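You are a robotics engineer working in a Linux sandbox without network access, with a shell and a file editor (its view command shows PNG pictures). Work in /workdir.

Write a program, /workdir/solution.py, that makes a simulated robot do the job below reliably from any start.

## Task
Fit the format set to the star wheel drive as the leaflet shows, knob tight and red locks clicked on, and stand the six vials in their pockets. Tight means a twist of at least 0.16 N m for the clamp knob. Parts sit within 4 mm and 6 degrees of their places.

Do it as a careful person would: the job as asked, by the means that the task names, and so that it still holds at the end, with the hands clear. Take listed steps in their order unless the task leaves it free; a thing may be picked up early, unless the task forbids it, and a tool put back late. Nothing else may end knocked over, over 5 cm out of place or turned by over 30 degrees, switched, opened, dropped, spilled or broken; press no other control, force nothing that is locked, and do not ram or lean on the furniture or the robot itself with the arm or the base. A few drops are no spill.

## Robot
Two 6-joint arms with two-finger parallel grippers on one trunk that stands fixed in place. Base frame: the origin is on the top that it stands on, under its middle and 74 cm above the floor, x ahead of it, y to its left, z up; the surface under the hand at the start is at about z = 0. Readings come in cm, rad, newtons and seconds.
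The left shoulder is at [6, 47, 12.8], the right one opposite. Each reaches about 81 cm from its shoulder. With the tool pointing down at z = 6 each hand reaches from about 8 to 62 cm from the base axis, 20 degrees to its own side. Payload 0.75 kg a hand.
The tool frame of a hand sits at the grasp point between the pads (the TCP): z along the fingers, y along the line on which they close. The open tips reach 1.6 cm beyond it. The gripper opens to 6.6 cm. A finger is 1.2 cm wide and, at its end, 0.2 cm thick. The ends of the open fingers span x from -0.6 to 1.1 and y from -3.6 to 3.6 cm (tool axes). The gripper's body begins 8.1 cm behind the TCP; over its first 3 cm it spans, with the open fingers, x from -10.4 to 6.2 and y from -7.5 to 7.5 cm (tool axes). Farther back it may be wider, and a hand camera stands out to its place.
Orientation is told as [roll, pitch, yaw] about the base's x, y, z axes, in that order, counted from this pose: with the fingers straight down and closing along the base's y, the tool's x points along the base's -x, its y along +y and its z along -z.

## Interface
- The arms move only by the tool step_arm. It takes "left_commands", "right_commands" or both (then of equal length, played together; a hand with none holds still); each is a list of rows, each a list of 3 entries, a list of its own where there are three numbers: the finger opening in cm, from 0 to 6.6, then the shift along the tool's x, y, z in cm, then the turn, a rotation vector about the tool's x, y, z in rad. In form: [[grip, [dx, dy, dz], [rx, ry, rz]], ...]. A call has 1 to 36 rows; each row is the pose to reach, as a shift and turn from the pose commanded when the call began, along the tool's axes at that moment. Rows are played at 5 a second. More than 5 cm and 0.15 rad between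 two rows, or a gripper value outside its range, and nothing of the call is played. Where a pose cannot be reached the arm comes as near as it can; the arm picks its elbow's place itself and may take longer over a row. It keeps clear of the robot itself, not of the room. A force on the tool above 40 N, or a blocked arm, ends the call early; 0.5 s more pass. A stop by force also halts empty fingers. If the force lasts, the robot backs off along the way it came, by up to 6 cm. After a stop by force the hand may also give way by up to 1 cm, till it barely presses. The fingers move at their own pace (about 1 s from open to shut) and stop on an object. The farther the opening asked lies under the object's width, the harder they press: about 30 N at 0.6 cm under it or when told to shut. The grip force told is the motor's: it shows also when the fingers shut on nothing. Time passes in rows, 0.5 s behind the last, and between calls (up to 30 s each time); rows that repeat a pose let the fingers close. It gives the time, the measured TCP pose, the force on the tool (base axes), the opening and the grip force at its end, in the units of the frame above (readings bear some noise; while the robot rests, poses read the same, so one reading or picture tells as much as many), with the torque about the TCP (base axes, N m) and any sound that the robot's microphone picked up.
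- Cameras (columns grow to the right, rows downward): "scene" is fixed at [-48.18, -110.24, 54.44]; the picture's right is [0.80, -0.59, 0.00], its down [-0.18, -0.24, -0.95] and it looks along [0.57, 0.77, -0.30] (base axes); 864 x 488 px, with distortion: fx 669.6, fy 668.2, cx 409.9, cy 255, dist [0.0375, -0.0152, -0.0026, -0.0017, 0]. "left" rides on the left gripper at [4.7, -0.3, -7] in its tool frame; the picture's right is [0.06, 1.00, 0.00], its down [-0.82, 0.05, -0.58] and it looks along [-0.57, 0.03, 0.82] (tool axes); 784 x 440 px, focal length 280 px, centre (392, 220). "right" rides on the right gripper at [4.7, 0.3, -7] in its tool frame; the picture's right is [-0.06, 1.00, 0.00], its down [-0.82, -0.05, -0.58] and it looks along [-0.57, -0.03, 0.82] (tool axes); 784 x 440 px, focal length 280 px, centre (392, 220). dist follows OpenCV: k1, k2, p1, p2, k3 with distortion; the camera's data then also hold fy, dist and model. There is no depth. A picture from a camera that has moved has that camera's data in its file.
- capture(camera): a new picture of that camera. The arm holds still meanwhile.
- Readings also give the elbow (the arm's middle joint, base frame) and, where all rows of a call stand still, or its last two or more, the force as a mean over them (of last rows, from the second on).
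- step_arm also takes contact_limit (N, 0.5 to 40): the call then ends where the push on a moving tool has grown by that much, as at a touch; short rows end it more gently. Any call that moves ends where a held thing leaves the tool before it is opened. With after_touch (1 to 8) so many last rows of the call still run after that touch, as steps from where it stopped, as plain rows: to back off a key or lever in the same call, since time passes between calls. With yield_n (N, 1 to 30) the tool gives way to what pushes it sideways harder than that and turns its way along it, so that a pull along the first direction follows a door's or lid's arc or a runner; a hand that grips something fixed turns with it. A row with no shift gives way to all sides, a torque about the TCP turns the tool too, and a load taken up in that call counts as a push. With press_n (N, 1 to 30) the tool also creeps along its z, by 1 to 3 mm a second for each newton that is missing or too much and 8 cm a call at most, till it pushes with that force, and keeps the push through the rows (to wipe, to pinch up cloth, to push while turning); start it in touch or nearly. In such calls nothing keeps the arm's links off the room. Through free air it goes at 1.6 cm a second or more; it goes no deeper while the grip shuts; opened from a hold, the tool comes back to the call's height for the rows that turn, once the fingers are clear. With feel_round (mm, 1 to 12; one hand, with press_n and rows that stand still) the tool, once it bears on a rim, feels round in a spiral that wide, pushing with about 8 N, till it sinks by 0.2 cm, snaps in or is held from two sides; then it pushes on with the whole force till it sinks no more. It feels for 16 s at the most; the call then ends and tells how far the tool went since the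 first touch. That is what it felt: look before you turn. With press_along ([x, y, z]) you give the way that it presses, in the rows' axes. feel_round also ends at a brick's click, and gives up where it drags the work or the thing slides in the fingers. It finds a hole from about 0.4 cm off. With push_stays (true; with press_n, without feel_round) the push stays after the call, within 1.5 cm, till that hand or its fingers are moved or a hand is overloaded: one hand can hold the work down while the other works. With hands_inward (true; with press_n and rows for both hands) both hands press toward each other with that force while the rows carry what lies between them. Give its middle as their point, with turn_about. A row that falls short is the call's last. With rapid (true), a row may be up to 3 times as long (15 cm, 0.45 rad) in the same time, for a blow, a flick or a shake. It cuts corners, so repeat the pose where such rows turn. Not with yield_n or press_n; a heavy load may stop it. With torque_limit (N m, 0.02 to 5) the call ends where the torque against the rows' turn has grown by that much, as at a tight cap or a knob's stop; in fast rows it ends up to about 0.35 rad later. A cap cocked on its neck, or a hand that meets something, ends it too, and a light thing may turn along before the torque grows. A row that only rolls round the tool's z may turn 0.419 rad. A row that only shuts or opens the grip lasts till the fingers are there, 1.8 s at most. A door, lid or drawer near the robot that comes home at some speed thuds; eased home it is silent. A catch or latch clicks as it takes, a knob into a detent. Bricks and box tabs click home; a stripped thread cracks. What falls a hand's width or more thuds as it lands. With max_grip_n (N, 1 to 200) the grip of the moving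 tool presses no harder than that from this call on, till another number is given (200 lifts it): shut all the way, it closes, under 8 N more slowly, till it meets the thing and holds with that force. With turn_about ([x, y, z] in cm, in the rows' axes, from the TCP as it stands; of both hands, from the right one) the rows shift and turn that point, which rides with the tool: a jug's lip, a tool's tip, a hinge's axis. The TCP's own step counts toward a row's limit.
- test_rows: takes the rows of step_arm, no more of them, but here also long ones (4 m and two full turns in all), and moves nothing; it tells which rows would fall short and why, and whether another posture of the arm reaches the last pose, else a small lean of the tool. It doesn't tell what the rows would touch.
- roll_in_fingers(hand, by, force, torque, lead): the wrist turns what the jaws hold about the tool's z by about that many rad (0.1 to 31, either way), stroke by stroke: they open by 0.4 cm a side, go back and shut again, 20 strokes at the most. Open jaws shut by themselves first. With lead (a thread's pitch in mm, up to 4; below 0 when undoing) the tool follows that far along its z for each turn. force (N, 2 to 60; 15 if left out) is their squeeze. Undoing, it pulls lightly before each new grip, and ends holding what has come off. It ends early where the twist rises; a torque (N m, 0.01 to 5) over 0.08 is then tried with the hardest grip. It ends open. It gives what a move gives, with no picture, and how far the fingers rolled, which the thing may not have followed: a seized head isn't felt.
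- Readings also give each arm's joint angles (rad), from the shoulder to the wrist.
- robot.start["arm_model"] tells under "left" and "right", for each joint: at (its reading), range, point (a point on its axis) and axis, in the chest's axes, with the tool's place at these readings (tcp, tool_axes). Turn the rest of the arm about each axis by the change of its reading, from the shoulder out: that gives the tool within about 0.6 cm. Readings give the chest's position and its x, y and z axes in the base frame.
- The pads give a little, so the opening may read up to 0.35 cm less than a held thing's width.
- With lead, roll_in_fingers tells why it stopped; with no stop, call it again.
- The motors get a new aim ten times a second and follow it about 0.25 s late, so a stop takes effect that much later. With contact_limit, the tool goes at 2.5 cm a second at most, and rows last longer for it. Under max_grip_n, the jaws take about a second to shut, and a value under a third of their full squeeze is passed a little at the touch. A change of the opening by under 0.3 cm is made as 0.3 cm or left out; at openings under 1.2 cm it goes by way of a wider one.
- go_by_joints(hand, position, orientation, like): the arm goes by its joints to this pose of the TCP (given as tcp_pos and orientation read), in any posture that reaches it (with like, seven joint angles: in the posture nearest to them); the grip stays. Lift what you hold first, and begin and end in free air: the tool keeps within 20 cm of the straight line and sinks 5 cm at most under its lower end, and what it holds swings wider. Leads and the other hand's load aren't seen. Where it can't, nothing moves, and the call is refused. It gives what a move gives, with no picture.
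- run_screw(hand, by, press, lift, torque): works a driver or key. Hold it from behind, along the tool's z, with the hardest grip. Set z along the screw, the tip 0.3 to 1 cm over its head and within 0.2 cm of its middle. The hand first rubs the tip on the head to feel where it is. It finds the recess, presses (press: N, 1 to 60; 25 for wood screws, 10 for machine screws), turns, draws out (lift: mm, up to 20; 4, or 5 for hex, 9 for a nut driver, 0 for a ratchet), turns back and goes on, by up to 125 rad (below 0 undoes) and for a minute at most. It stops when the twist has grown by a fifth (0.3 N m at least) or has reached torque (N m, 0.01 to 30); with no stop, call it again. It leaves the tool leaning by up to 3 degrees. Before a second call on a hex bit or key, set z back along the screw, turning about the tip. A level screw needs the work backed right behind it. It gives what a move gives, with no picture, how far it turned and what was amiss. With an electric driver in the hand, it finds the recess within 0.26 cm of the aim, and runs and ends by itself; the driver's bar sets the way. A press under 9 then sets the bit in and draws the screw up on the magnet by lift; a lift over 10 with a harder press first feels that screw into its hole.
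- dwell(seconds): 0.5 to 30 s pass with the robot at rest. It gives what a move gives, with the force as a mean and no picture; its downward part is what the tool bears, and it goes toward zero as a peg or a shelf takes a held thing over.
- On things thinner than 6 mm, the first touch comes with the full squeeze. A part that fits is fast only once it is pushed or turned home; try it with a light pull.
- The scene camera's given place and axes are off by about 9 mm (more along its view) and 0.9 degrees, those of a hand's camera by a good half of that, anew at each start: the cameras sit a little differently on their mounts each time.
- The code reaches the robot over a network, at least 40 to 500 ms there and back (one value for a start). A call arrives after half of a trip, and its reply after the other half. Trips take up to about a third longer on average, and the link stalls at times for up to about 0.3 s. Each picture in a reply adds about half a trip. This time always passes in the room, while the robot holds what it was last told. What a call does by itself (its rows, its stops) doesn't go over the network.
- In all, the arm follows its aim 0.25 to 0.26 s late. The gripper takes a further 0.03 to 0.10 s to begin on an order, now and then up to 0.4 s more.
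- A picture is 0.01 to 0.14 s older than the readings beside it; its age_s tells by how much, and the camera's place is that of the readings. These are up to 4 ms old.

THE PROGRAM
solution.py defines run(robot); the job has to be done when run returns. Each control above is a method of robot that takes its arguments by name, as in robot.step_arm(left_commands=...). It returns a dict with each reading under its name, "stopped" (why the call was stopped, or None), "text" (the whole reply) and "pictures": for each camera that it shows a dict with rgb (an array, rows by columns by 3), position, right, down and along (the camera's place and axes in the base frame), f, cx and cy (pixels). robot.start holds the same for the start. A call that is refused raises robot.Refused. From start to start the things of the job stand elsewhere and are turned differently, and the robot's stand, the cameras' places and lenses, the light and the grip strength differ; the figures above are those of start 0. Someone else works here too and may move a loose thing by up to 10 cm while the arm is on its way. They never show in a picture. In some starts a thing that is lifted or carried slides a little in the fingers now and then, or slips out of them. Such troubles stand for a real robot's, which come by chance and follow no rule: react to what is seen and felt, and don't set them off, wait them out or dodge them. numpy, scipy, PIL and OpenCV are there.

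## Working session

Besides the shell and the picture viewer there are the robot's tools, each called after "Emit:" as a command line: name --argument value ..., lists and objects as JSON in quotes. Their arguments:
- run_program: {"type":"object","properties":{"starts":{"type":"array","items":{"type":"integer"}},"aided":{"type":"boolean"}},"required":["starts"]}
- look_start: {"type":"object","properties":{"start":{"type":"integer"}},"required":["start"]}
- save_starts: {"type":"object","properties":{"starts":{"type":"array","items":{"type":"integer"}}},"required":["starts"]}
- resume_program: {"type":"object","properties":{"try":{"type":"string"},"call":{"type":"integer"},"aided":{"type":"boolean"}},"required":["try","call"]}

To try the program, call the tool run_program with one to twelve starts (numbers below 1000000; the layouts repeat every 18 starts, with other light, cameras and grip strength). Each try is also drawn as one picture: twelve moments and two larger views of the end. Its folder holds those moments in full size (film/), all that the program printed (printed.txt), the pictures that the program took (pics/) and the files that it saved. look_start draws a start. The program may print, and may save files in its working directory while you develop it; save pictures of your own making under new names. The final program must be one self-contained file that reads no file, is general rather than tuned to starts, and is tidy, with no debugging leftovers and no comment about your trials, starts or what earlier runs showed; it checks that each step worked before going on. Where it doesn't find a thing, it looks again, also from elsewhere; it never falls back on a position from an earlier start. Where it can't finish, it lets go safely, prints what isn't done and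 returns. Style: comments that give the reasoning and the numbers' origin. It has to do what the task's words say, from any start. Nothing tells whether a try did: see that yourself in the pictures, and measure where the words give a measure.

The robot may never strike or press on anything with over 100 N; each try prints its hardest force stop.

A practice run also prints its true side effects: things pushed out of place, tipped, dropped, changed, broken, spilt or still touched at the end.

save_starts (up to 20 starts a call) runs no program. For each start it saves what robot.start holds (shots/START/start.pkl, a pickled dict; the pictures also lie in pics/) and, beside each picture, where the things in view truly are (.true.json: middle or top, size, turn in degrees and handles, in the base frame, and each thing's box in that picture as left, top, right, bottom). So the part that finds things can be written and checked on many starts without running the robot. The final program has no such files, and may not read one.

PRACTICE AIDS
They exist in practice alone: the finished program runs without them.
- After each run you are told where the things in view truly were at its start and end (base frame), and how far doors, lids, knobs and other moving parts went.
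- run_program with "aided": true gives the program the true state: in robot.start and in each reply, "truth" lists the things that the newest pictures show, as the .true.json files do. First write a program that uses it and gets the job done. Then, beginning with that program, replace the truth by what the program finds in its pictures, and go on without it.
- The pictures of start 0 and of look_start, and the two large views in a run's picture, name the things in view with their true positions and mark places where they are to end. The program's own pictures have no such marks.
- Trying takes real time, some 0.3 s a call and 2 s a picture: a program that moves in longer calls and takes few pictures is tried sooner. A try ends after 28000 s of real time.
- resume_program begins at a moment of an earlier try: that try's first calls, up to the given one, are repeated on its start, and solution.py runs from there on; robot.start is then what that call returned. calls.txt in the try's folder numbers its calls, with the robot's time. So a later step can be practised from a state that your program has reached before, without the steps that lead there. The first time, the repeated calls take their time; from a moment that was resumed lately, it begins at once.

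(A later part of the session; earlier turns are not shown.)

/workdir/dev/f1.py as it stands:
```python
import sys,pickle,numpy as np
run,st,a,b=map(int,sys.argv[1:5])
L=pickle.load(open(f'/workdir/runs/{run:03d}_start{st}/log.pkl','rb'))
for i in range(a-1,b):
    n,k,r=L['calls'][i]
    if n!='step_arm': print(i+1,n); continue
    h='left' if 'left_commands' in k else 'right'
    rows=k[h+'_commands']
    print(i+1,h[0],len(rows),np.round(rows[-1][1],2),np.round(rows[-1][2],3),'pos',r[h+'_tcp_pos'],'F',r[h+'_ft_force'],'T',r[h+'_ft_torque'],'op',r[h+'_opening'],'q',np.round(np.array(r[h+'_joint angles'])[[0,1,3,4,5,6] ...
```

```bash
cd /workdir && python3 dev/sm.py 25; sed -n 66,90p runs/025_start67/out.txt; python3 dev/f1.py 25 67 334 350
```

```text
#### 025_start56
survey t158 cpu183 [37.7 -4.1 0.2] missing []
 |bron62 Tlol Tlor Tbrl d |star126 Tstl d |star151 Tstr d |wash174 Twal dRR Hp52[-0.8 -0.0 -2.3 -0.3 -9.9 0.0] |knob200 Tknl Tknr d
 [call 286 step_arm stopped: stopped in row 11 (right hand): the torque grew by the amount asked; the commanded pose is now the measured one ]
 screw True 8 strokes | -0.29S@-0.8 0.32@-0.8 '' |guid293 Tgur Tgul d |guid333 Tgur d |lock356 Tlol dR cT2 |lock380 Tlol d cT1 |lock401 Tlor d cT2 |lock424 Tlor A[-1.5 1.0 0.1] d cT1 |vial445 Tvir dR t0 |vial471 Tvir A[2.8 -0.4 -1.9] dR Hp103[3.5 -0.2 2.3 0.0 6.4 -0.0] t2 |vial497 Tvir d t3 |vial523 Tvir d t0 |vial546 Tvir d t1 |vial569 Tvir d t1
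 the format set is fitted
 end t1105 cpu261 heard [....]
#### 025_start60
survey t148 cpu208 [38.5 -5.0 -0.9] missing []
 |bron65 Twar Tbrl d |star110 Tstl d |star137 Tstr d |wash162 Twar d |knob183 Tknl Tknr dRR
 [call 272 step_arm stopped: stopped in row 9 (right hand): the torque grew by the amount asked; the commanded pose is now the measured one ]
 screw True 8 strokes -0.31S@-1.1 0.27@-1.1 0.36@-1.0 '' |guid280 Tgur Tgul d |guid321 Tgur Tgur d |lock360 Tlol d cT2 |lock383 Tlol d cT3 |lock406 Tlor d cT2 |lock429 Tlor d cT1 |vial450 Tvir d t1 |vial474 Tvil d t0 |vial499 Tvir d t0 |vial523 Tvir d t2 |vial548 Tvir d t2 |vial573 Tvir d t0
 the format set is fitted
 end t1085 cpu284 heard [....]
#### 025_start61
survey t152 cpu196 [38.3 -4.0 0.3] missing []
 |bron63 Tlor Tlol Tbrl d |star126 Tstl dRR |star153 Tstl dR |wash176 Twal d |knob198 Tknl Tknr d
 [call 277 step_arm stopped: stopped in row 18 (right hand): the torque grew by the amount asked; the commanded pose is now the measured one ]
 screw True 7 strokes -0.20S@1.0 0.26@1.0 0.33@1.1 '' |guid285 Tgur Tgul d |guid325 Tgur d |lock348 Tlol d cT3 |lock372 Tlol d cT3 |lock395 Tlor d cT2 |lock418 Tlor d cT1 |vial439 Tvir d t0 |vial461 Tvir d t1 |vial484 Tvir d t2 |vial509 Tvir dR t2 |vial536 Tvir A[-1.8 0.5 -1.4] d t0 |vial560 Tvir d t1
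 the format set is fitted
 end t1147 cpu276 heard [....]
#### 025_start62
survey t167 cpu196 [33.0 0.9 0.1] missing []
 |bron65 Tlor Tbrl d |star109 Tstl d |star134 Tstl d |wash156 Twal d |knob178 Tknl
 knob: it is not where it was
 search knob 1 pics [('[18.9 36.4 1.7]', 'lean 180', 'was', '[18.8 36.4 3.2]')]
 Tknl
 knob: it is not where it was
 search knob 1 pics [('[18.9 36.3 1.6]', 'lean 180', 'was', '[18.9 36.4 3.2]')]
 Tknl Tknl
 knob: it is not where it was
 search knob 1 pics [('[31.3 24.4 2.2]', 'lean 90', 'was', '[33.4 24.8 1.9]')]
 Tknl
 knob: it is not where it was
 search knob 1 pics [('[31.3 24.3 2.3]', 'lean 90', 'was', '[32.6 25.2 2.2]')]
 Tknl Tknl d
 [call 300 step_arm stopped: stopped in row 9 (left hand): the torque grew by the amount asked; the commanded pose is now the measured one ]
 screw True 8 strokes | -0.32S@-1.0 0.33@-0.9 '' |guid307 Tgur Tgul d |guid350 Tgur d |lock374 Tlol A[-1.5 -0.9 -0.1] d cT1 |lock396 Tlol d cT2 |lock418 Tlor d cT2 |lock441 Tlor d cT1 |vial462 Tvir d t0 |vial484 Tvil d t0 |vial509 Tvir d t0 |vial534 Tvir d t0 |vial557 Tvir d t0 |vial579 Tvir d t1
 the format set is fitted
 end t1270 cpu319 heard [....]
#### 025_start66
survey t166 cpu178 [37.8 -4.0 -0.0] missing []
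 |bron65 Tvir Tbrl d |star110 Tstl d |star135 Tstl d |wash158 Twar d |knob180 Tknl
 knob: the robot's own body is in the way
 near p54  q0.75 n84 [-0.1 0.2 -3.9 0.3 0.7 0.5]
 Tknl Hp55[6.3 -0.3 9.5 5.9 10.5 -6.5] Tknr d
 [call 268 step_arm stopped: stopped in row 18 (right hand): the torque grew by the amount asked; the commanded pose is now the measured one ]
 screw True 7 strokes | -0.27S@1.0 0.38@1.1 '' |guid275 Tgur Tgul d |guid315 Tgur d |lock338 Tlol d cT2 |lock361 Tlor dR cT4 |lock387 Tlor d cT1 |lock407 Tlor d cT1 |vial428 Tvir d t3 |vial453 Tvil d t0 |vial477 Tvir d t3 |vial505 Tvir d t0 |vial528 Tvir d t0 |vial551 Tvir d t0
 the format set is fitted
 end t1043 cpu252 heard [....]
#### 025_start67
survey t164 cpu192 [38.2 -4.1 -0.4] missing []
 |bron65 Tlol Tbrl d |star106 Tstl d |star133 Tstl d |wash155 Twal d |knob177 Tknl Tknr dR
 [call 254 step_arm stopped: stopped in row 18 (right hand): the torque grew by the amount asked; the commanded pose is now the measured one ]
 screw True 7 strokes -0.30S@0.9 0.32@0.9 0.33@1.0 '' |guid262 Tgul d |guid284 Tgur Tgur d |lock324 Tlol d
 [call 344 step_arm stopped: stopped in row 3 (left hand): the force on the tool passed its limit at 40 N (the readings are from after the stop); the commanded pose is now the measured one ]
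 d cT16 |lock361 Tlol dRR cT0 |lock383 Tlor d cT1 |lock405 Tlor d cT3 |vial428 Tvir d t2 |vial454 Tvir d t0 |vial477 Tvir d t3 |vial503 Tvir d t1 |vial527 Tvir d t0 |vial549 Tvir d t1
 the format set is fitted
 end t1081 cpu258 heard [(345, 'pop'), ....]
#### 025_start68
survey t189 cpu221 [32.3 1.1 -0.3] missing []
 |bron66 Tlol Tbrl d |star109 Tstl d |star133 Tstl d |wash155 Twal d |knob176 Tknl Tknl Tknl d
 [call 272 step_arm stopped: stopped in row 18 (left hand): the torque grew by the amount asked; the commanded pose is now the measured one ]
 screw True 7 strokes -0.29S@0.9 0.29@0.9 0.33@1.0 '' |guid280 Tgur Tgul d |guid321 Tgur d |lock344 Tlol d cT1 |lock366 Tlol d cT2 |lock388 Tlor d cT0 |lock409 Tlor
 lock: the robot's own body is in the way
 Tlor A[-1.3 1.3 -0.1] d cT1 |vial436 Tvir d t1 |vial462 Tvir Tvil d t0 |vial503 Tvir d t2 |vial529 Tvir d t1 |vial552 Tvir d t1 |vial576 Tvir d t0
 the format set is fitted
 end t1306 cpu344 heard [....]
#### 025_start69
survey t152 cpu191 [33.2 0.7 -0.3] missing []
 |bron64 Twar Tbrl d |star109 Tstl d |star134 Tstl d |wash156 Twal d |knob177
 near p53 MISSING q0.05 n77 [-0.5 -0.0 -0.1 -0.0 -0.1 8.9]
 Tknl
 knob: it is no longer under the hand
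 search knob 1 pics [('[17.3 30.1 1.6]', 'lean 0', 'was', '[20.0 38.5 0.0]')]
 Tknl Tknl dR
 [call 263 step_arm stopped: stopped in row 18 (left hand): the torque grew by the amount asked; the commanded pose is now the measured one ]
 screw True 7 strokes 0.27@1.0 0.27@1.1 0.34@1.1 '' |guid272 Tgur Tgul d |guid314 Tgur d |lock337 Tlol d cT3 |lock361 Tlol d cT2 |lock383 Tlor d cT1 |lock405 Tlor d cT1 |vial426 Tvir d t1 |vial451 Tvir Tvil A[-1.5 0.4 0.8] d t0 |vial492 Tvir d t0 |vial517 Tvir d t0 |vial541 Tvir d t0 |vial564 Tvir d t0
 the format set is fitted
 end t1123 cpu308 heard [....]
#### 025_start70
survey t192 cpu183 [37.5 -4.6 -0.6] missing []
 |bron67 Tbrl d |star94 Tstl d |star119 Tstl dR |wash142 Twal d |knob163 Tknl Tknr d
 [call 240 step_arm stopped: stopped in row 16 (right hand): the torque grew by the amount asked; the commanded pose is now the measured one ]
 screw True 7 strokes 0.23@0.8 0.31@0.9 0.33@0.9 '' |guid249 Tgur Tgul d |guid289 Tgur d |lock312
 near p71 MISSING q0.06 n92 [-0.4 0.1 -0.2 0.0 -0.1 0.0]
 Tlol
 lock: it is no longer under the hand
 search lock 1 pics [('[22.2 0.9 1.1]', 'lean 0', 'was', '[21.2 6.1 0.0]')]
 Tlol d cT3 |lock344 Tlor dR cT3 |lock369 Tlor d cT0 |lock390 Tlor A[-1.7 0.6 0.1] d Hp91[-1.0 0.2 -1.8 0.1 -11.5 -0.1] cT1 |vial411 Tvir d t1 |vial437 Tvir d t1 |vial461 Tvir d t0 |vial485 Tvir d t0 |vial507 Tvir d t1 |vial531 Tvir d t1
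 the format set is fitted
 end t1203 cpu250 heard [....]
#### 025_start71
survey t169 cpu194 [38.1 -3.9 0.2] missing []
 |bron64 Tlor Tbrr d |star108 Tstl dR |star134 Tstl dR |wash156 Twal d |knob178 Tknl Tknr
 knob: it is not where it was
 Tknr d
 [call 259 step_arm stopped: stopped in row 18 (right hand): the torque grew by the amount asked; the commanded pose is now the measured one ]
 screw True 7 strokes -0.23S@0.9 0.27@0.9 0.32@1.0 '' |guid267 Tgur Tgul
 [call 294 step_arm stopped: stopped in row 5 (left hand): the held thing left the tool; the commanded pose is now the measured one ]
 guide: the left arm was held up (stopped in row 5 (left hand): the held thing left the tool; the commanded pose is now the measured one)
 search guide 1 pics [('[17.4 -3.0 0.7]', 'lean 0', 'was', '[17.1 -2.9 0.0]')]
 Tgul d |guid322 Tgur d |lock345 Tlol d cT3 |lock369 Tlor dR cT1 |lock392 Tlor d cT2 |lock414 Tlol
 lock: it is not where it was
 Tlor d cT1 |vial441 Tvir d t0 |vial465 Tvil d t1 |vial489 Tvir A[1.4 0.9 -1.6] d t0 |vial513 Tvir d t0 |vial535 Tvir d t0 |vial558 Tvir d t0
 the format set is fitted
 end t1227 cpu282 heard [....]
  descend from [0.8 -0.1 30.1 -0.1 0.0 -0.0] 4.78[0.1 -0.7] 3.78 2.87 2.83 end [0.5 0.3 0.3 0.2 -0.0 0.3]
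  hold p71 q0.85 0.86 [0.4 -0.1 0.0 0.0 -0.2 0.3] open 2.59 z 2.83
  seen p72  q0.87 n128 [-0.0 -0.1 -0.3 -0.1 -0.3 0.2]
== lock call 324 t669
  near p74  q0.81 n87 [-0.0 0.6 0.1 -0.1 -0.4 0.1]
 take c324 p74 lock l tilt 20 cost 7 at [24.1 -8.8 0.0] to [44.0 3.2 4.2] seen [0.7 -0.4 0.0 0.0 -0.1 0.0] down [-0.7 0.8 -0.6] open 2.0
  hold p75 q0.81 0.81 [-0.1 0.1 -0.1 0.2 0.2 -0.4] open 2.0 z 6.66
  aim q0.62 n33 [-0.2 -0.4 0.1]
  descend from [0.4 -0.2 17.1 0.2 -0.1 -0.1] 4.38[-0.0 -0.0] 4.30 end [0.5 -0.7 1.0 -0.1 -0.2 -0.1]
  hold p76 q0.81 0.81 [-0.5 0.1 0.1 -0.4 -0.1 0.2] open 1.97 z 4.31
   [call 344 step_arm stopped: stopped in row 3 (left hand): the force on the tool passed its limit at 40 N (the readings are from after the stop); the commanded pose is now the measured one ]
  hold p77 q0.82 0.82 [-0.2 -0.1 0.0 -0.0 -0.1 -0.1] open 1.94 z 7.16
  aim q0.61 n38 [-0.3 -0.1 0.1]
  descend from [-0.1 1.3 15.4 0.0 0.1 0.2] 4.73[0.6 -0.3] 4.33 end [0.6 -1.0 1.3 -0.1 -0.2 -0.1]
  hold p78 q0.81 0.81 [0.1 0.1 -0.1 -0.2 -0.0 0.1] open 1.94 z 4.34
  click True 16 pushes 'snap' z 4.29
  seen p79  q0.83 n91 [0.2 -0.4 0.7 -0.1 -0.4 -0.0]
== lock call 361 t730
  near p81  q0.75 n92 [0.1 -0.1 0.4 -0.1 -0.1 0.3]
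 take c361 p81 lock l tilt 0 cost 5 at [21.1 2.6 0.0] to [32.5 3.3 4.2] seen [0.0 1.9 0.9 0.1 -0.1 0.0] down [0.1 -2.2 -1.0] open 2.02
  hold p82 q0.66 0.66 [-0.5 0.2 0.3 -0.0 -0.5 -0.0] open 2.02 z 6.89
  aim q0.67 n37 [-0.4 -0.7 0.0]
  descend from [-1.9 -0.4 13.5 0.0 0.2 0.3] 5.47[-0.5 -1.8] R5.48[-0.4 0.7] R4.20[1.1 0.2] 4.19 end [1.1 0.2 -0.1 0.2 0.1 0.1]
  hold p83 q0.66 0.68 [-0.2 -0.0 -0.0 0.1 -0.1 0.0] open 1.94 z 4.20
  click True 0 pushes 'snap' z 4.20
334 l 25 [ 0.05 22.59 -7.02] [-0.113  0.008 -0.359] pos [43.88, 3.84, 8.63] F [1.3, -1.4, 4.7] T [0.33, 0.22, -0.07] op 2.0 q [0.84 0.6  1.19 0.04 1.03 0.09]  
335 capture
336 l 2 [-0.23 -0.28 -0.68] [-0.019 -0.04   0.014] pos [43.88, 3.89, 7.85] F [9.3, -10.0, 1.2] T [0.25, 0.33, -0.04] op 2.0 q [0.85 0.6  1.22 0.01 0.99 0.11]  
337 l 4 [1.36 0.09 2.99] [ 0.003  0.036 -0.007] pos [43.85, 3.92, 6.33] F [2.9, -1.2, 5.2] T [0.34, 0.11, -0.02] op 1.97 q [0.84 0.61 1.25 0.02 0.95 0.11]  
338 l 1 [0.01 0.01 0.16] [ 0.001 -0.006 -0.001] pos [43.9, 3.86, 6.24] F [5.2, -4.0, 12.9] T [0.34, 0.31, -0.01] op 1.97 q [0.84 0.61 1.25 0.02 0.94 0.11]  
339 capture
340 l 4 [0.96 0.09 0.95] [ 0.004  0.041 -0.001] pos [43.91, 3.94, 6.16] F [-3.6, 6.8, 8.3] T [-0.18, -0.49, 0.03] op 1.97 q [0.84 0.62 1.25 0.02 0.94 0.11]  
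341 l 4 [0.73 0.06 0.89] [-0.002  0.028  0.007] pos [43.92, 3.93, 6.16] F [-0.6, 2.2, 13.7] T [-0.13, -0.58, -0.01] op 1.97 q [0.84 0.62 1.25 0.02 0.94 0.1 ]  
342 l 4 [0.47 0.04 0.49] [-0.001  0.018 -0.001] pos [43.91, 3.93, 6.15] F [6.9, -6.8, 19.6] T [-0.1, -0.38, -0.01] op 1.97 q [0.84 0.62 1.25 0.03 0.94 0.1 ]  
343 l 4 [0.47 0.04 0.5 ] [-0.001  0.018 -0.001] pos [43.91, 3.94, 6.15] F [11.4, -10.7, 20.2] T [-0.15, -0.31, -0.04] op 1.97 q [0.84 0.62 1.25 0.03 0.94 0.1 ]  
344 l 4 [0.47 0.04 0.49] [-0.001  0.018 -0.004] pos [43.91, 3.93, 6.15] F [2.2, -3.1, 0.8] T [-0.02, 0.37, -0.01] op 1.97 q [0.84 0.62 1.25 0.03 0.94 0.1 ]  STOP
345 l 2 [-0.26 -0.04 -0.51] [ 0.001 -0.01   0.   ] pos [43.91, 3.94, 6.16] F [4.3, -5.0, -1.4] T [0.29, 0.26, 0.06] op 1.94 q [0.84 0.62 1.25 0.03 0.94 0.1 ]  
346 l 5 [-1.55 -0.32 -4.05] [ 0.004 -0.021  0.011] pos [43.92, 3.75, 9.17] F [1.2, -0.7, -6.3] T [-0.32, -0.18, 0.03] op 1.94 q [0.84 0.59 1.2  0.03 1.02 0.1 ] pop 
347 l 8 [1.63 0.25 2.61] [-0.001  0.049 -0.003] pos [43.68, 4.02, 9.1] F [1.0, -1.0, 4.7] T [0.31, 0.18, 0.01] op 1.94 q [0.84 0.58 1.22 0.04 1.02 0.08]  
348 capture
349 l 3 [ 0.36 -0.01  1.34] [-0.012  0.002 -0.011] pos [43.79, 4.12, 7.68] F [1.4, -1.5, 4.1] T [0.21, 0.35, -0.01] op 1.94 q [0.84 0.6  1.24 0.03 0.98 0.1 ]  
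350 l 4 [ 0.23 -0.02  0.98] [-0.    -0.001  0.011] pos [43.86, 3.97, 6.66] F [1.1, 0.7, 4.8] T [0.22, 0.31, 0.05] op 1.94 q [0.84 0.61 1.25 0.02 0.96 0.1 ]  
```

```bash
cd /workdir && wc -l src/*.py && cat src/m_job.py
```

```text
   85 src/a_geom.py
  133 src/b_shape.py
  137 src/c_parts.py
  177 src/d_vision.py
  274 src/e_arm.py
   72 src/f_calib.py
  144 src/g_bench.py
  169 src/g_find.py
  171 src/h_plan.py
  129 src/i_travel.py
  134 src/j_cell.py
  337 src/m_job.py
 1962 total
# ---------------------------------------------------------------- the job

TIGHT = 0.26         # N m over the free run: the 0.16 that is asked, and the 0.1 that the wrist's friction may hide
VIAL_TOP = 8.6       # the hand looks for a part from over the highest loose thing, a standing vial


class Job(Cell):
    def __init__(self, robot):
        super().__init__(robot)
        self.seats = []

    # -- handling a part

    def take(self, move):
        """Looks at the part from close by, and shuts the fingers on it if it is still where the plan has it."""
        arm, thing, planned = move.arm, move.thing, move.thing.X
        self.travel(arm, stand_off(arm, self.bench.bodies(), planned @ move.grasp, VIAL_TOP), opening=OPEN)
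        view = arm.look()
        for kind in dict.fromkeys([thing.kind, VIAL]):
            update(self.bench, [view], kind)
        step, T = gap(thing.X, planned), thing.X @ move.grasp
        if thing.lost or norm(step[:3]) > 1.5 or norm(step[3:]) > 0.3:
            raise Trouble('it is not where it was')
        if clearances(self.bench.bodies(without=thing), T, hand_points(move.opening)).min() < -0.3:
            raise Trouble('something is in the way now')
        if arm.is_barred([lifted(T, 2), T, lifted(T, 4), lifted(T, 10)]):
            arm.barred.append(T)
            raise Trouble("the robot's own body is in the way")
        # A long move may end 6 mm off. So the fingertips halt just over the part, and a short one goes on from there.
        hover = apply(thing.X, thing.kind.skin)[:, 2].max() + 0.8 - apply(T, UP * FINGER_TIP)[2]
        self.travel(arm, lifted(T, hover), opening=move.opening)
        if self.seen_at(arm.look(), thing, 0.3) is None:
            thing.lost = True
            raise Trouble('it is no longer under the hand')
        arm.move(T, 0.8)
        if arm.tool[2, 3] > T[2, 3] + 0.8:
            raise Trouble('the fingers met something')
        arm.width = move.width
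        if arm.set_grip(0)['stopped'] or not arm.grips:
            arm.set_grip(move.opening)
            raise Trouble('the fingers missed it')
        # The fingers draw the part to their middle.
        arm.load, arm.hold = thing, pose([0, -(inv(arm.tool) @ T)[1, 3], 0]) @ inv(arm.tool) @ thing.X

    def check_hold(self, arm):
        """Measures how the part sits in the fingers; it may have slid, or turned about the pads."""
        kind, view = arm.load.kind, arm.look()
        if not arm.grips:
            raise Trouble('it has slipped out of the fingers')
        pad = pose([0.3, 0, FINGER_TIP - kind.depth])
        spins = np.linspace(-0.12, 0.12, 5) * (4 if kind is KNOB else 1) if kind.period else [0]
        turned = [pad @ pose(R=ry(pitch)) @ inv(pad) @ arm.hold @ pose(R=rz(spin))
                  for pitch in np.arange(-0.5, 0.51, 0.1) for spin in spins]
        poses = [view.tool @ pose([x, 0, z]) @ H for x in np.arange(-1, 1.1, 0.2) for z in np.arange(-0.8, 1.3, 0.2) for H in turned]
        sigma = [0.2, 0.1, 0.2, 0.02, 0.1, 0.03]
        screens = self.bench.screens(without=arm.load)
        fits = [Fit([view], kind.model, X, sigma, screens, axes=view.tool[:3, :3])
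                for X in [view.tool @ arm.hold, *best_places(view, kind.model, poses, 3, 5)]]
        # As a rule it hasn't moved, so another place has to fit clearly better.
        fit = max(fits, key=lambda fit: fit.quality + 0.04 * (fit is fits[0]))
        if fit.quality < 0.35:
            raise Trouble('it is not to be seen in the fingers')
        arm.hold = inv(view.tool) @ fit.X
        return view

    def back_off(self, arm):
        self.travel(arm, stand_off(arm, self.bench.bodies(), arm.tool, SAFE_HEIGHT), rise=3.5)

    def let_go(self, arm, X, opening):
        """Leaves the part at X, and backs off to where the camera sees it."""
        arm.set_grip(opening)
        arm.load.X, arm.load = X, None
        self.back_off(arm)
        arm.set_grip(OPEN)

    def put_down(self, arm, X):
        """Sets the part down at X with a light touch."""
        self.travel(arm, lifted(X, 3) @ inv(arm.hold), rise=4)
        with contextlib.suppress(Trouble):
            self.check_hold(arm)
        if not arm.grips:
            raise Trouble('it has slipped out of the fingers')
        arm.move(lifted(X, 1) @ inv(arm.hold), 1.5)
        arm.sink(lifted(X, -0.3) @ inv(arm.hold), 0.5)
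        self.let_go(arm, X, min(arm.width + 1.1, OPEN))

    def free_hand(self):
        """After trouble: puts back what the hand still holds, or notes where it fell, and lifts the hand."""
        arm = self.out
        if arm.load and arm.grips:
            return self.put_down(arm, arm.load.X)
        if arm.load:
            arm.load.X, arm.load.lost = lifted(arm.held, -arm.load.kind.lowest(arm.held)[2]), True
            arm.load = None
        if arm.grip == 0:
            arm.set_grip(min(arm.opening + 1.1, OPEN))
        if apply(arm.tool, UP * FINGER_TIP)[2] < VIAL_TOP - 1:
            self.back_off(arm)

    # -- fitting a part

    def aim(self, view, seat, goal):
        """The goal, set right by what this very picture shows of the plate.

        A vial goes by the upper wheel instead, as the wheels have 3 degrees of play on the shaft.
        """
        arm, drive, wheel = view.arm, self.bench.drive, self.seats[2].thing if seat.kind is VIAL else None
        model, X = (WHEEL.model, wheel.X) if wheel else (PLATE, drive)
        screens = [(t.kind.solid, t.X) for t in self.bench.things if t.fitted and t is not wheel]
        fit = Fit([view], model, X, [0.1, 0.1, 0.03, 0.002, 0.002, 0.03 if wheel else 0.004],
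                  screens + [(seat.kind.solid, view.tool @ arm.hold)], spreads=(5, 4, 3, 2, 1.5, 1))
        if fit.quality < 0.5:
            return goal
        turn = wrap(heading(fit.X[:3, 0]) - heading(drive[:3, 0]), pi / 4)
        return pose([*fit.X[:2, 3], 0], rz(turn)) @ pose(-drive[:3, 3]) @ goal

    def descend(self, arm, seat, goal):
        """Lowers the part a cm at a time, so that it never presses with much over 5 N; where it catches, it is rubbed in."""
        twist = 0.02 * (seat.kind in (WHEEL, GUIDE))
        bottom = goal[2, 3] + {LOCK: 0.1, VIAL: -0.2}.get(seat.kind, -0.4)     # a lock only touches its catch
        while arm.grips:
            before = arm.held[2, 3]
            aim = max(min(before - 1, seat.mouth - 0.6), bottom)
            arm.sink(lifted(goal, aim - goal[2, 3]) @ inv(arm.hold), 0.4)
            caught = min(before, seat.mouth) - 0.3
            for reach, rows in ((0.2, 18), (0.35, 36)):
                if arm.held[2, 3] > caught and not self.is_down(arm, seat):
                    arm.rub(goal, reach, rows, twist)
            if arm.held[2, 3] > caught or aim == bottom and self.is_down(arm, seat):
                return

    @staticmethod
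    def is_down(arm, seat):
        """Heights are good to 0.25 cm. A lock stops 0.5 cm short until it is pressed, and the knob enters by only 0.5."""
        return arm.held[2, 3] < seat.X[2, 3] + {LOCK: 0.9, KNOB: 0.3}.get(seat.kind, 0.5)

    def insert(self, arm, seat, goal):
        def over(height):
            return lifted(goal, height - goal[2, 3]) @ inv(arm.hold)

        entered = norm(gap(arm.held, goal)[:2]) < 0.4 and arm.held[2, 3] < seat.mouth - 0.3
        for attempt in range(3):
            if attempt:
                arm.relax()
                arm.move(lifted(arm.tool, seat.top + 1.5 - arm.held[2, 3]), 1.5)
            elif not entered:
                self.travel(arm, over(seat.top + 1.5), rise=4)
            if attempt or not entered:
                aimed = self.aim(self.check_hold(arm), seat, goal)
                if not arm.reaches(over(goal[2, 3]), 59):
                    raise Trouble('it has turned too far in the fingers')
                if seat.top > seat.mouth or norm(gap(arm.held, goal)[:2]) > 0.5:
                    arm.move(lifted(aimed, seat.top + 0.8 - goal[2, 3]) @ inv(arm.hold), 1.5)
                arm.move(lifted(aimed, seat.mouth + 0.4 - goal[2, 3]) @ inv(arm.hold), 1.5)
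            arm.heard = ''
            self.descend(arm, seat, goal if entered and not attempt else aimed)
            # The arm's height alone doesn't tell, as the part may have been pushed up between the fingers.
            self.check_hold(arm)
            if self.is_down(arm, seat):
                return
        arm.relax()
        arm.move(lifted(arm.tool, seat.top + 1.5 - arm.held[2, 3]), 1.5)
        raise Trouble("it doesn't go in")

    def click(self, arm, seat, goal):
        """Presses a lock home, with 2 N more at each step; it takes about 10.

        A click that falls between two calls isn't heard. So without one, the lock is drawn off and put on anew.
        """
        for attempt in range(3):
            if attempt:
                arm.relax()
                arm.move(lifted(arm.tool, 3), 1.0)
                self.insert(arm, seat, goal)
            upright = pose(arm.held[:3, 3], spun_like(goal, arm.held)[:3, :3])
            for force in range(4, 21, 2):
                if 'snap' in arm.heard or arm.glide(arm.bearing_down(upright, force), rest=2)['stopped']:
                    break
            if 'snap' in arm.heard:
                return True
        return False

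    @staticmethod
    def true_up(arm, goal):
        """On its way down a vial may push the wheels round in their play, by 3.5 mm; this pulls them back."""
        for _ in range(4):
            if norm(gap(arm.held, goal)[:2]) > 0.15:
                arm.move(lifted(goal, 0.1) @ inv(arm.hold), 0.4)

    @staticmethod
    def screw(move, X):
        """Turns the knob at X on, stroke by stroke, until the twist says that it is tight.

        Six turns lie between the thread's start and the washer. The fingers go back by whole sixths of a
        turn, so that they meet the lobes alike each time.
        """
        arm, free = move.arm, []
        # The wrist turns only about the tool's own axis, so a knob that has slid in the fingers is taken anew.
        centred = norm(apply(arm.hold, [[0, 0, 0], [0, 0, KNOB.height]])[:, :2], axis=1).max() < 0.25
        for stroke in range(14):
            if stroke or not centred or arm.q[5] > 1.0:
                arm.set_grip(move.opening)
                arm.roll(-pi / 3 * ((arm.q[5] + 2.98) // (pi / 3)), 0.4)
                T = spun_like(X, arm.tool @ inv(move.grasp)) @ move.grasp
                if norm(gap(arm.tool, T)[:3]) > 0.25:
                    arm.move(T, 0.5)
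                arm.set_grip(0)
                if not arm.grips:
                    break
            begin = arm.q[5]
            stopped = arm.roll(2.3 - begin, 0.25, torque_limit=0.12)['stopped']
            if not stopped:
                free.append(arm.twist)
            # A stop by torque springs back, so the last bit goes in small steps that don't stop.
            running = np.median(free) if free else 0.1
            for step in range(20):
                if arm.q[5] > 2.9 or not (stopped and step < 5 or arm.twist > running + 0.05):
                    break
                arm.roll(0.06, 0.06)
                if arm.twist > running + TIGHT:
                    return True
            X = lifted(X, max(-KNOB_PITCH * (arm.q[5] - begin) / (2 * pi), KNOB_HOME - X[2, 3]))
        return False

    def fit(self, move, seat):
        """Brings the part that the hand has taken into its seat, makes it fast, lets go and checks that it sits."""
        arm, thing, goal, fast = move.arm, move.thing, move.goal, True
        self.insert(arm, seat, goal)
        if seat.kind is LOCK:
            fast = self.click(arm, seat, goal)
        if seat.kind is VIAL:
            self.true_up(arm, goal)
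        if seat.kind is KNOB:
            # From now on the knob hangs on its thread and must not be lifted.
            thing.X, arm.load = lifted(spun_like(goal, arm.held), min(arm.held[2, 3] - KNOB_START, 0)), None
            fast = self.screw(move, thing.X)
            arm.load, goal = thing, lifted(goal, KNOB_HOME - KNOB_START)
        self.let_go(arm, goal, move.opening)
        X = self.seen_at(arm.look(), thing)
        thing.lost = X is None
        if thing.lost:
            raise Trouble('it is not in its seat')
        # The task allows 4 mm and 6 degrees.
        thing.X, step = X, gap(X, goal)
        if norm(step[:2]) > 0.33 or abs(step[2]) > 0.4 or lean_of(X) > 0.1:
            raise Trouble("it doesn't sit as it should")
        if not fast:
            raise Trouble("it isn't fast")
        # Only the turn about its axis is free; the rest is known better from the seat.
        thing.X, thing.fitted, seat.thing = spun_like(goal, X), True, thing

    def seen_at(self, view, thing, least=0.4):
        """A part's pose as the picture shows it, or None if it isn't about where it was left."""
        kind, screens = thing.kind, self.bench.screens(without=thing)
        spins = np.arange(0, pi / 3, 0.15) if kind is KNOB else [0]
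        fit = max((Fit([view], kind.model, thing.X @ pose(R=rz(spin)), [0.1, 0.1, 0.15, 0.015, 0.015, 0.05], screens)
                   for spin in spins), key=lambda fit: fit.quality * (fit.count > 20))
        return fit.X if fit.quality > least else None

    # -- the order of things

    def next_move(self, seat, whim):
        """The next move toward filling a seat, and whether it is the last one."""
        def aside(thing, shunned=()):
            own_seat = next(s for s in self.seats if s.kind is thing.kind and not s.thing)
            return Planner(self.arms, self.bench, thing, whim, shunned).stopover(own_seat)

        loose = [t for t in self.bench.loose() if not t.lost]
        in_the_way = [t for t in loose if self.bench.in_the_way(t)]
        move = cheapest(aside(t) for t in in_the_way if t.kind is not seat.kind)
        if move:
            return move, False
        things = [t for t in in_the_way if t.kind is seat.kind] or [t for t in loose if t.kind is seat.kind]
        if not things:
            raise Trouble('it is not to be found')
        direct = cheapest(Planner(self.arms, self.bench, t, whim).to_seat(seat) for t in things)
        if direct and direct.cost < 10 + 2 * whim:
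            return direct, True
        # Setting a part down on the way costs time, but both moves may then be easy ones.
        move = cheapest(aside(t) for t in things)
        if direct and (not move or direct.cost < move.cost + 3):
            return direct, True
        # Where the fingers can't get at a part, a neighbour makes room.
        neighbours = [t for t in loose if t not in things and min(norm(t.middle - u.middle) for u in things) < HAND_SPAN]
        neighbours.sort(key=lambda t: min(norm(t.middle - u.middle) for u in things))
        move = move or next(filter(None, (aside(t, things) for t in neighbours)), None)
        if not move:
            # It may have been seen wrongly, so it is sought anew.
            for thing in things:
                thing.lost = True
            raise Trouble('no hand can get at it')
        return move, False

    def fill(self, seat):
        troubles = 0
        for _ in range(20):
            try:
                self.free_hand()
                for kind in KINDS:
                    # A lost part of another kind is sought once, as it may now stand in the way.
                    if any(t.lost and (kind is seat.kind or not t.sought) for t in self.bench.loose(kind)):
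                        self.search(kind)
                move, last = self.next_move(seat, troubles // 2 * 2)
                self.take(move)
                if last:
                    return self.fit(move, seat)
                self.put_down(move.arm, move.goal)
            except Trouble as trouble:
                print(f'{seat.kind.name}: {trouble}')
                troubles += 1
                if troubles == 10:
                    break
        raise Trouble(f'the {seat.kind.name} could not be fitted')

    def do(self):
        self.survey()
        self.seats = seats_on(self.bench.drive)
        for seat in self.seats:
            self.fill(seat)

    def finish(self):
        """Empties the hand, takes it to its rest and tells what is left undone."""
        if self.out:
            for step in (self.free_hand, self.free_hand, lambda: self.travel(self.out, self.rest_pose(self.out), opening=OPEN)):
                with contextlib.suppress(Trouble):
                    step()
        left = [seat.kind.name for seat in self.seats if not seat.thing] if self.seats else ['everything']
        print('not done: ' + ', '.join(left) if left else 'the format set is fitted')


def run(robot):
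    job = Job(robot)
    try:
        job.do()
    except Trouble as trouble:
        print(f'giving up: {trouble}')
    job.finish()
```

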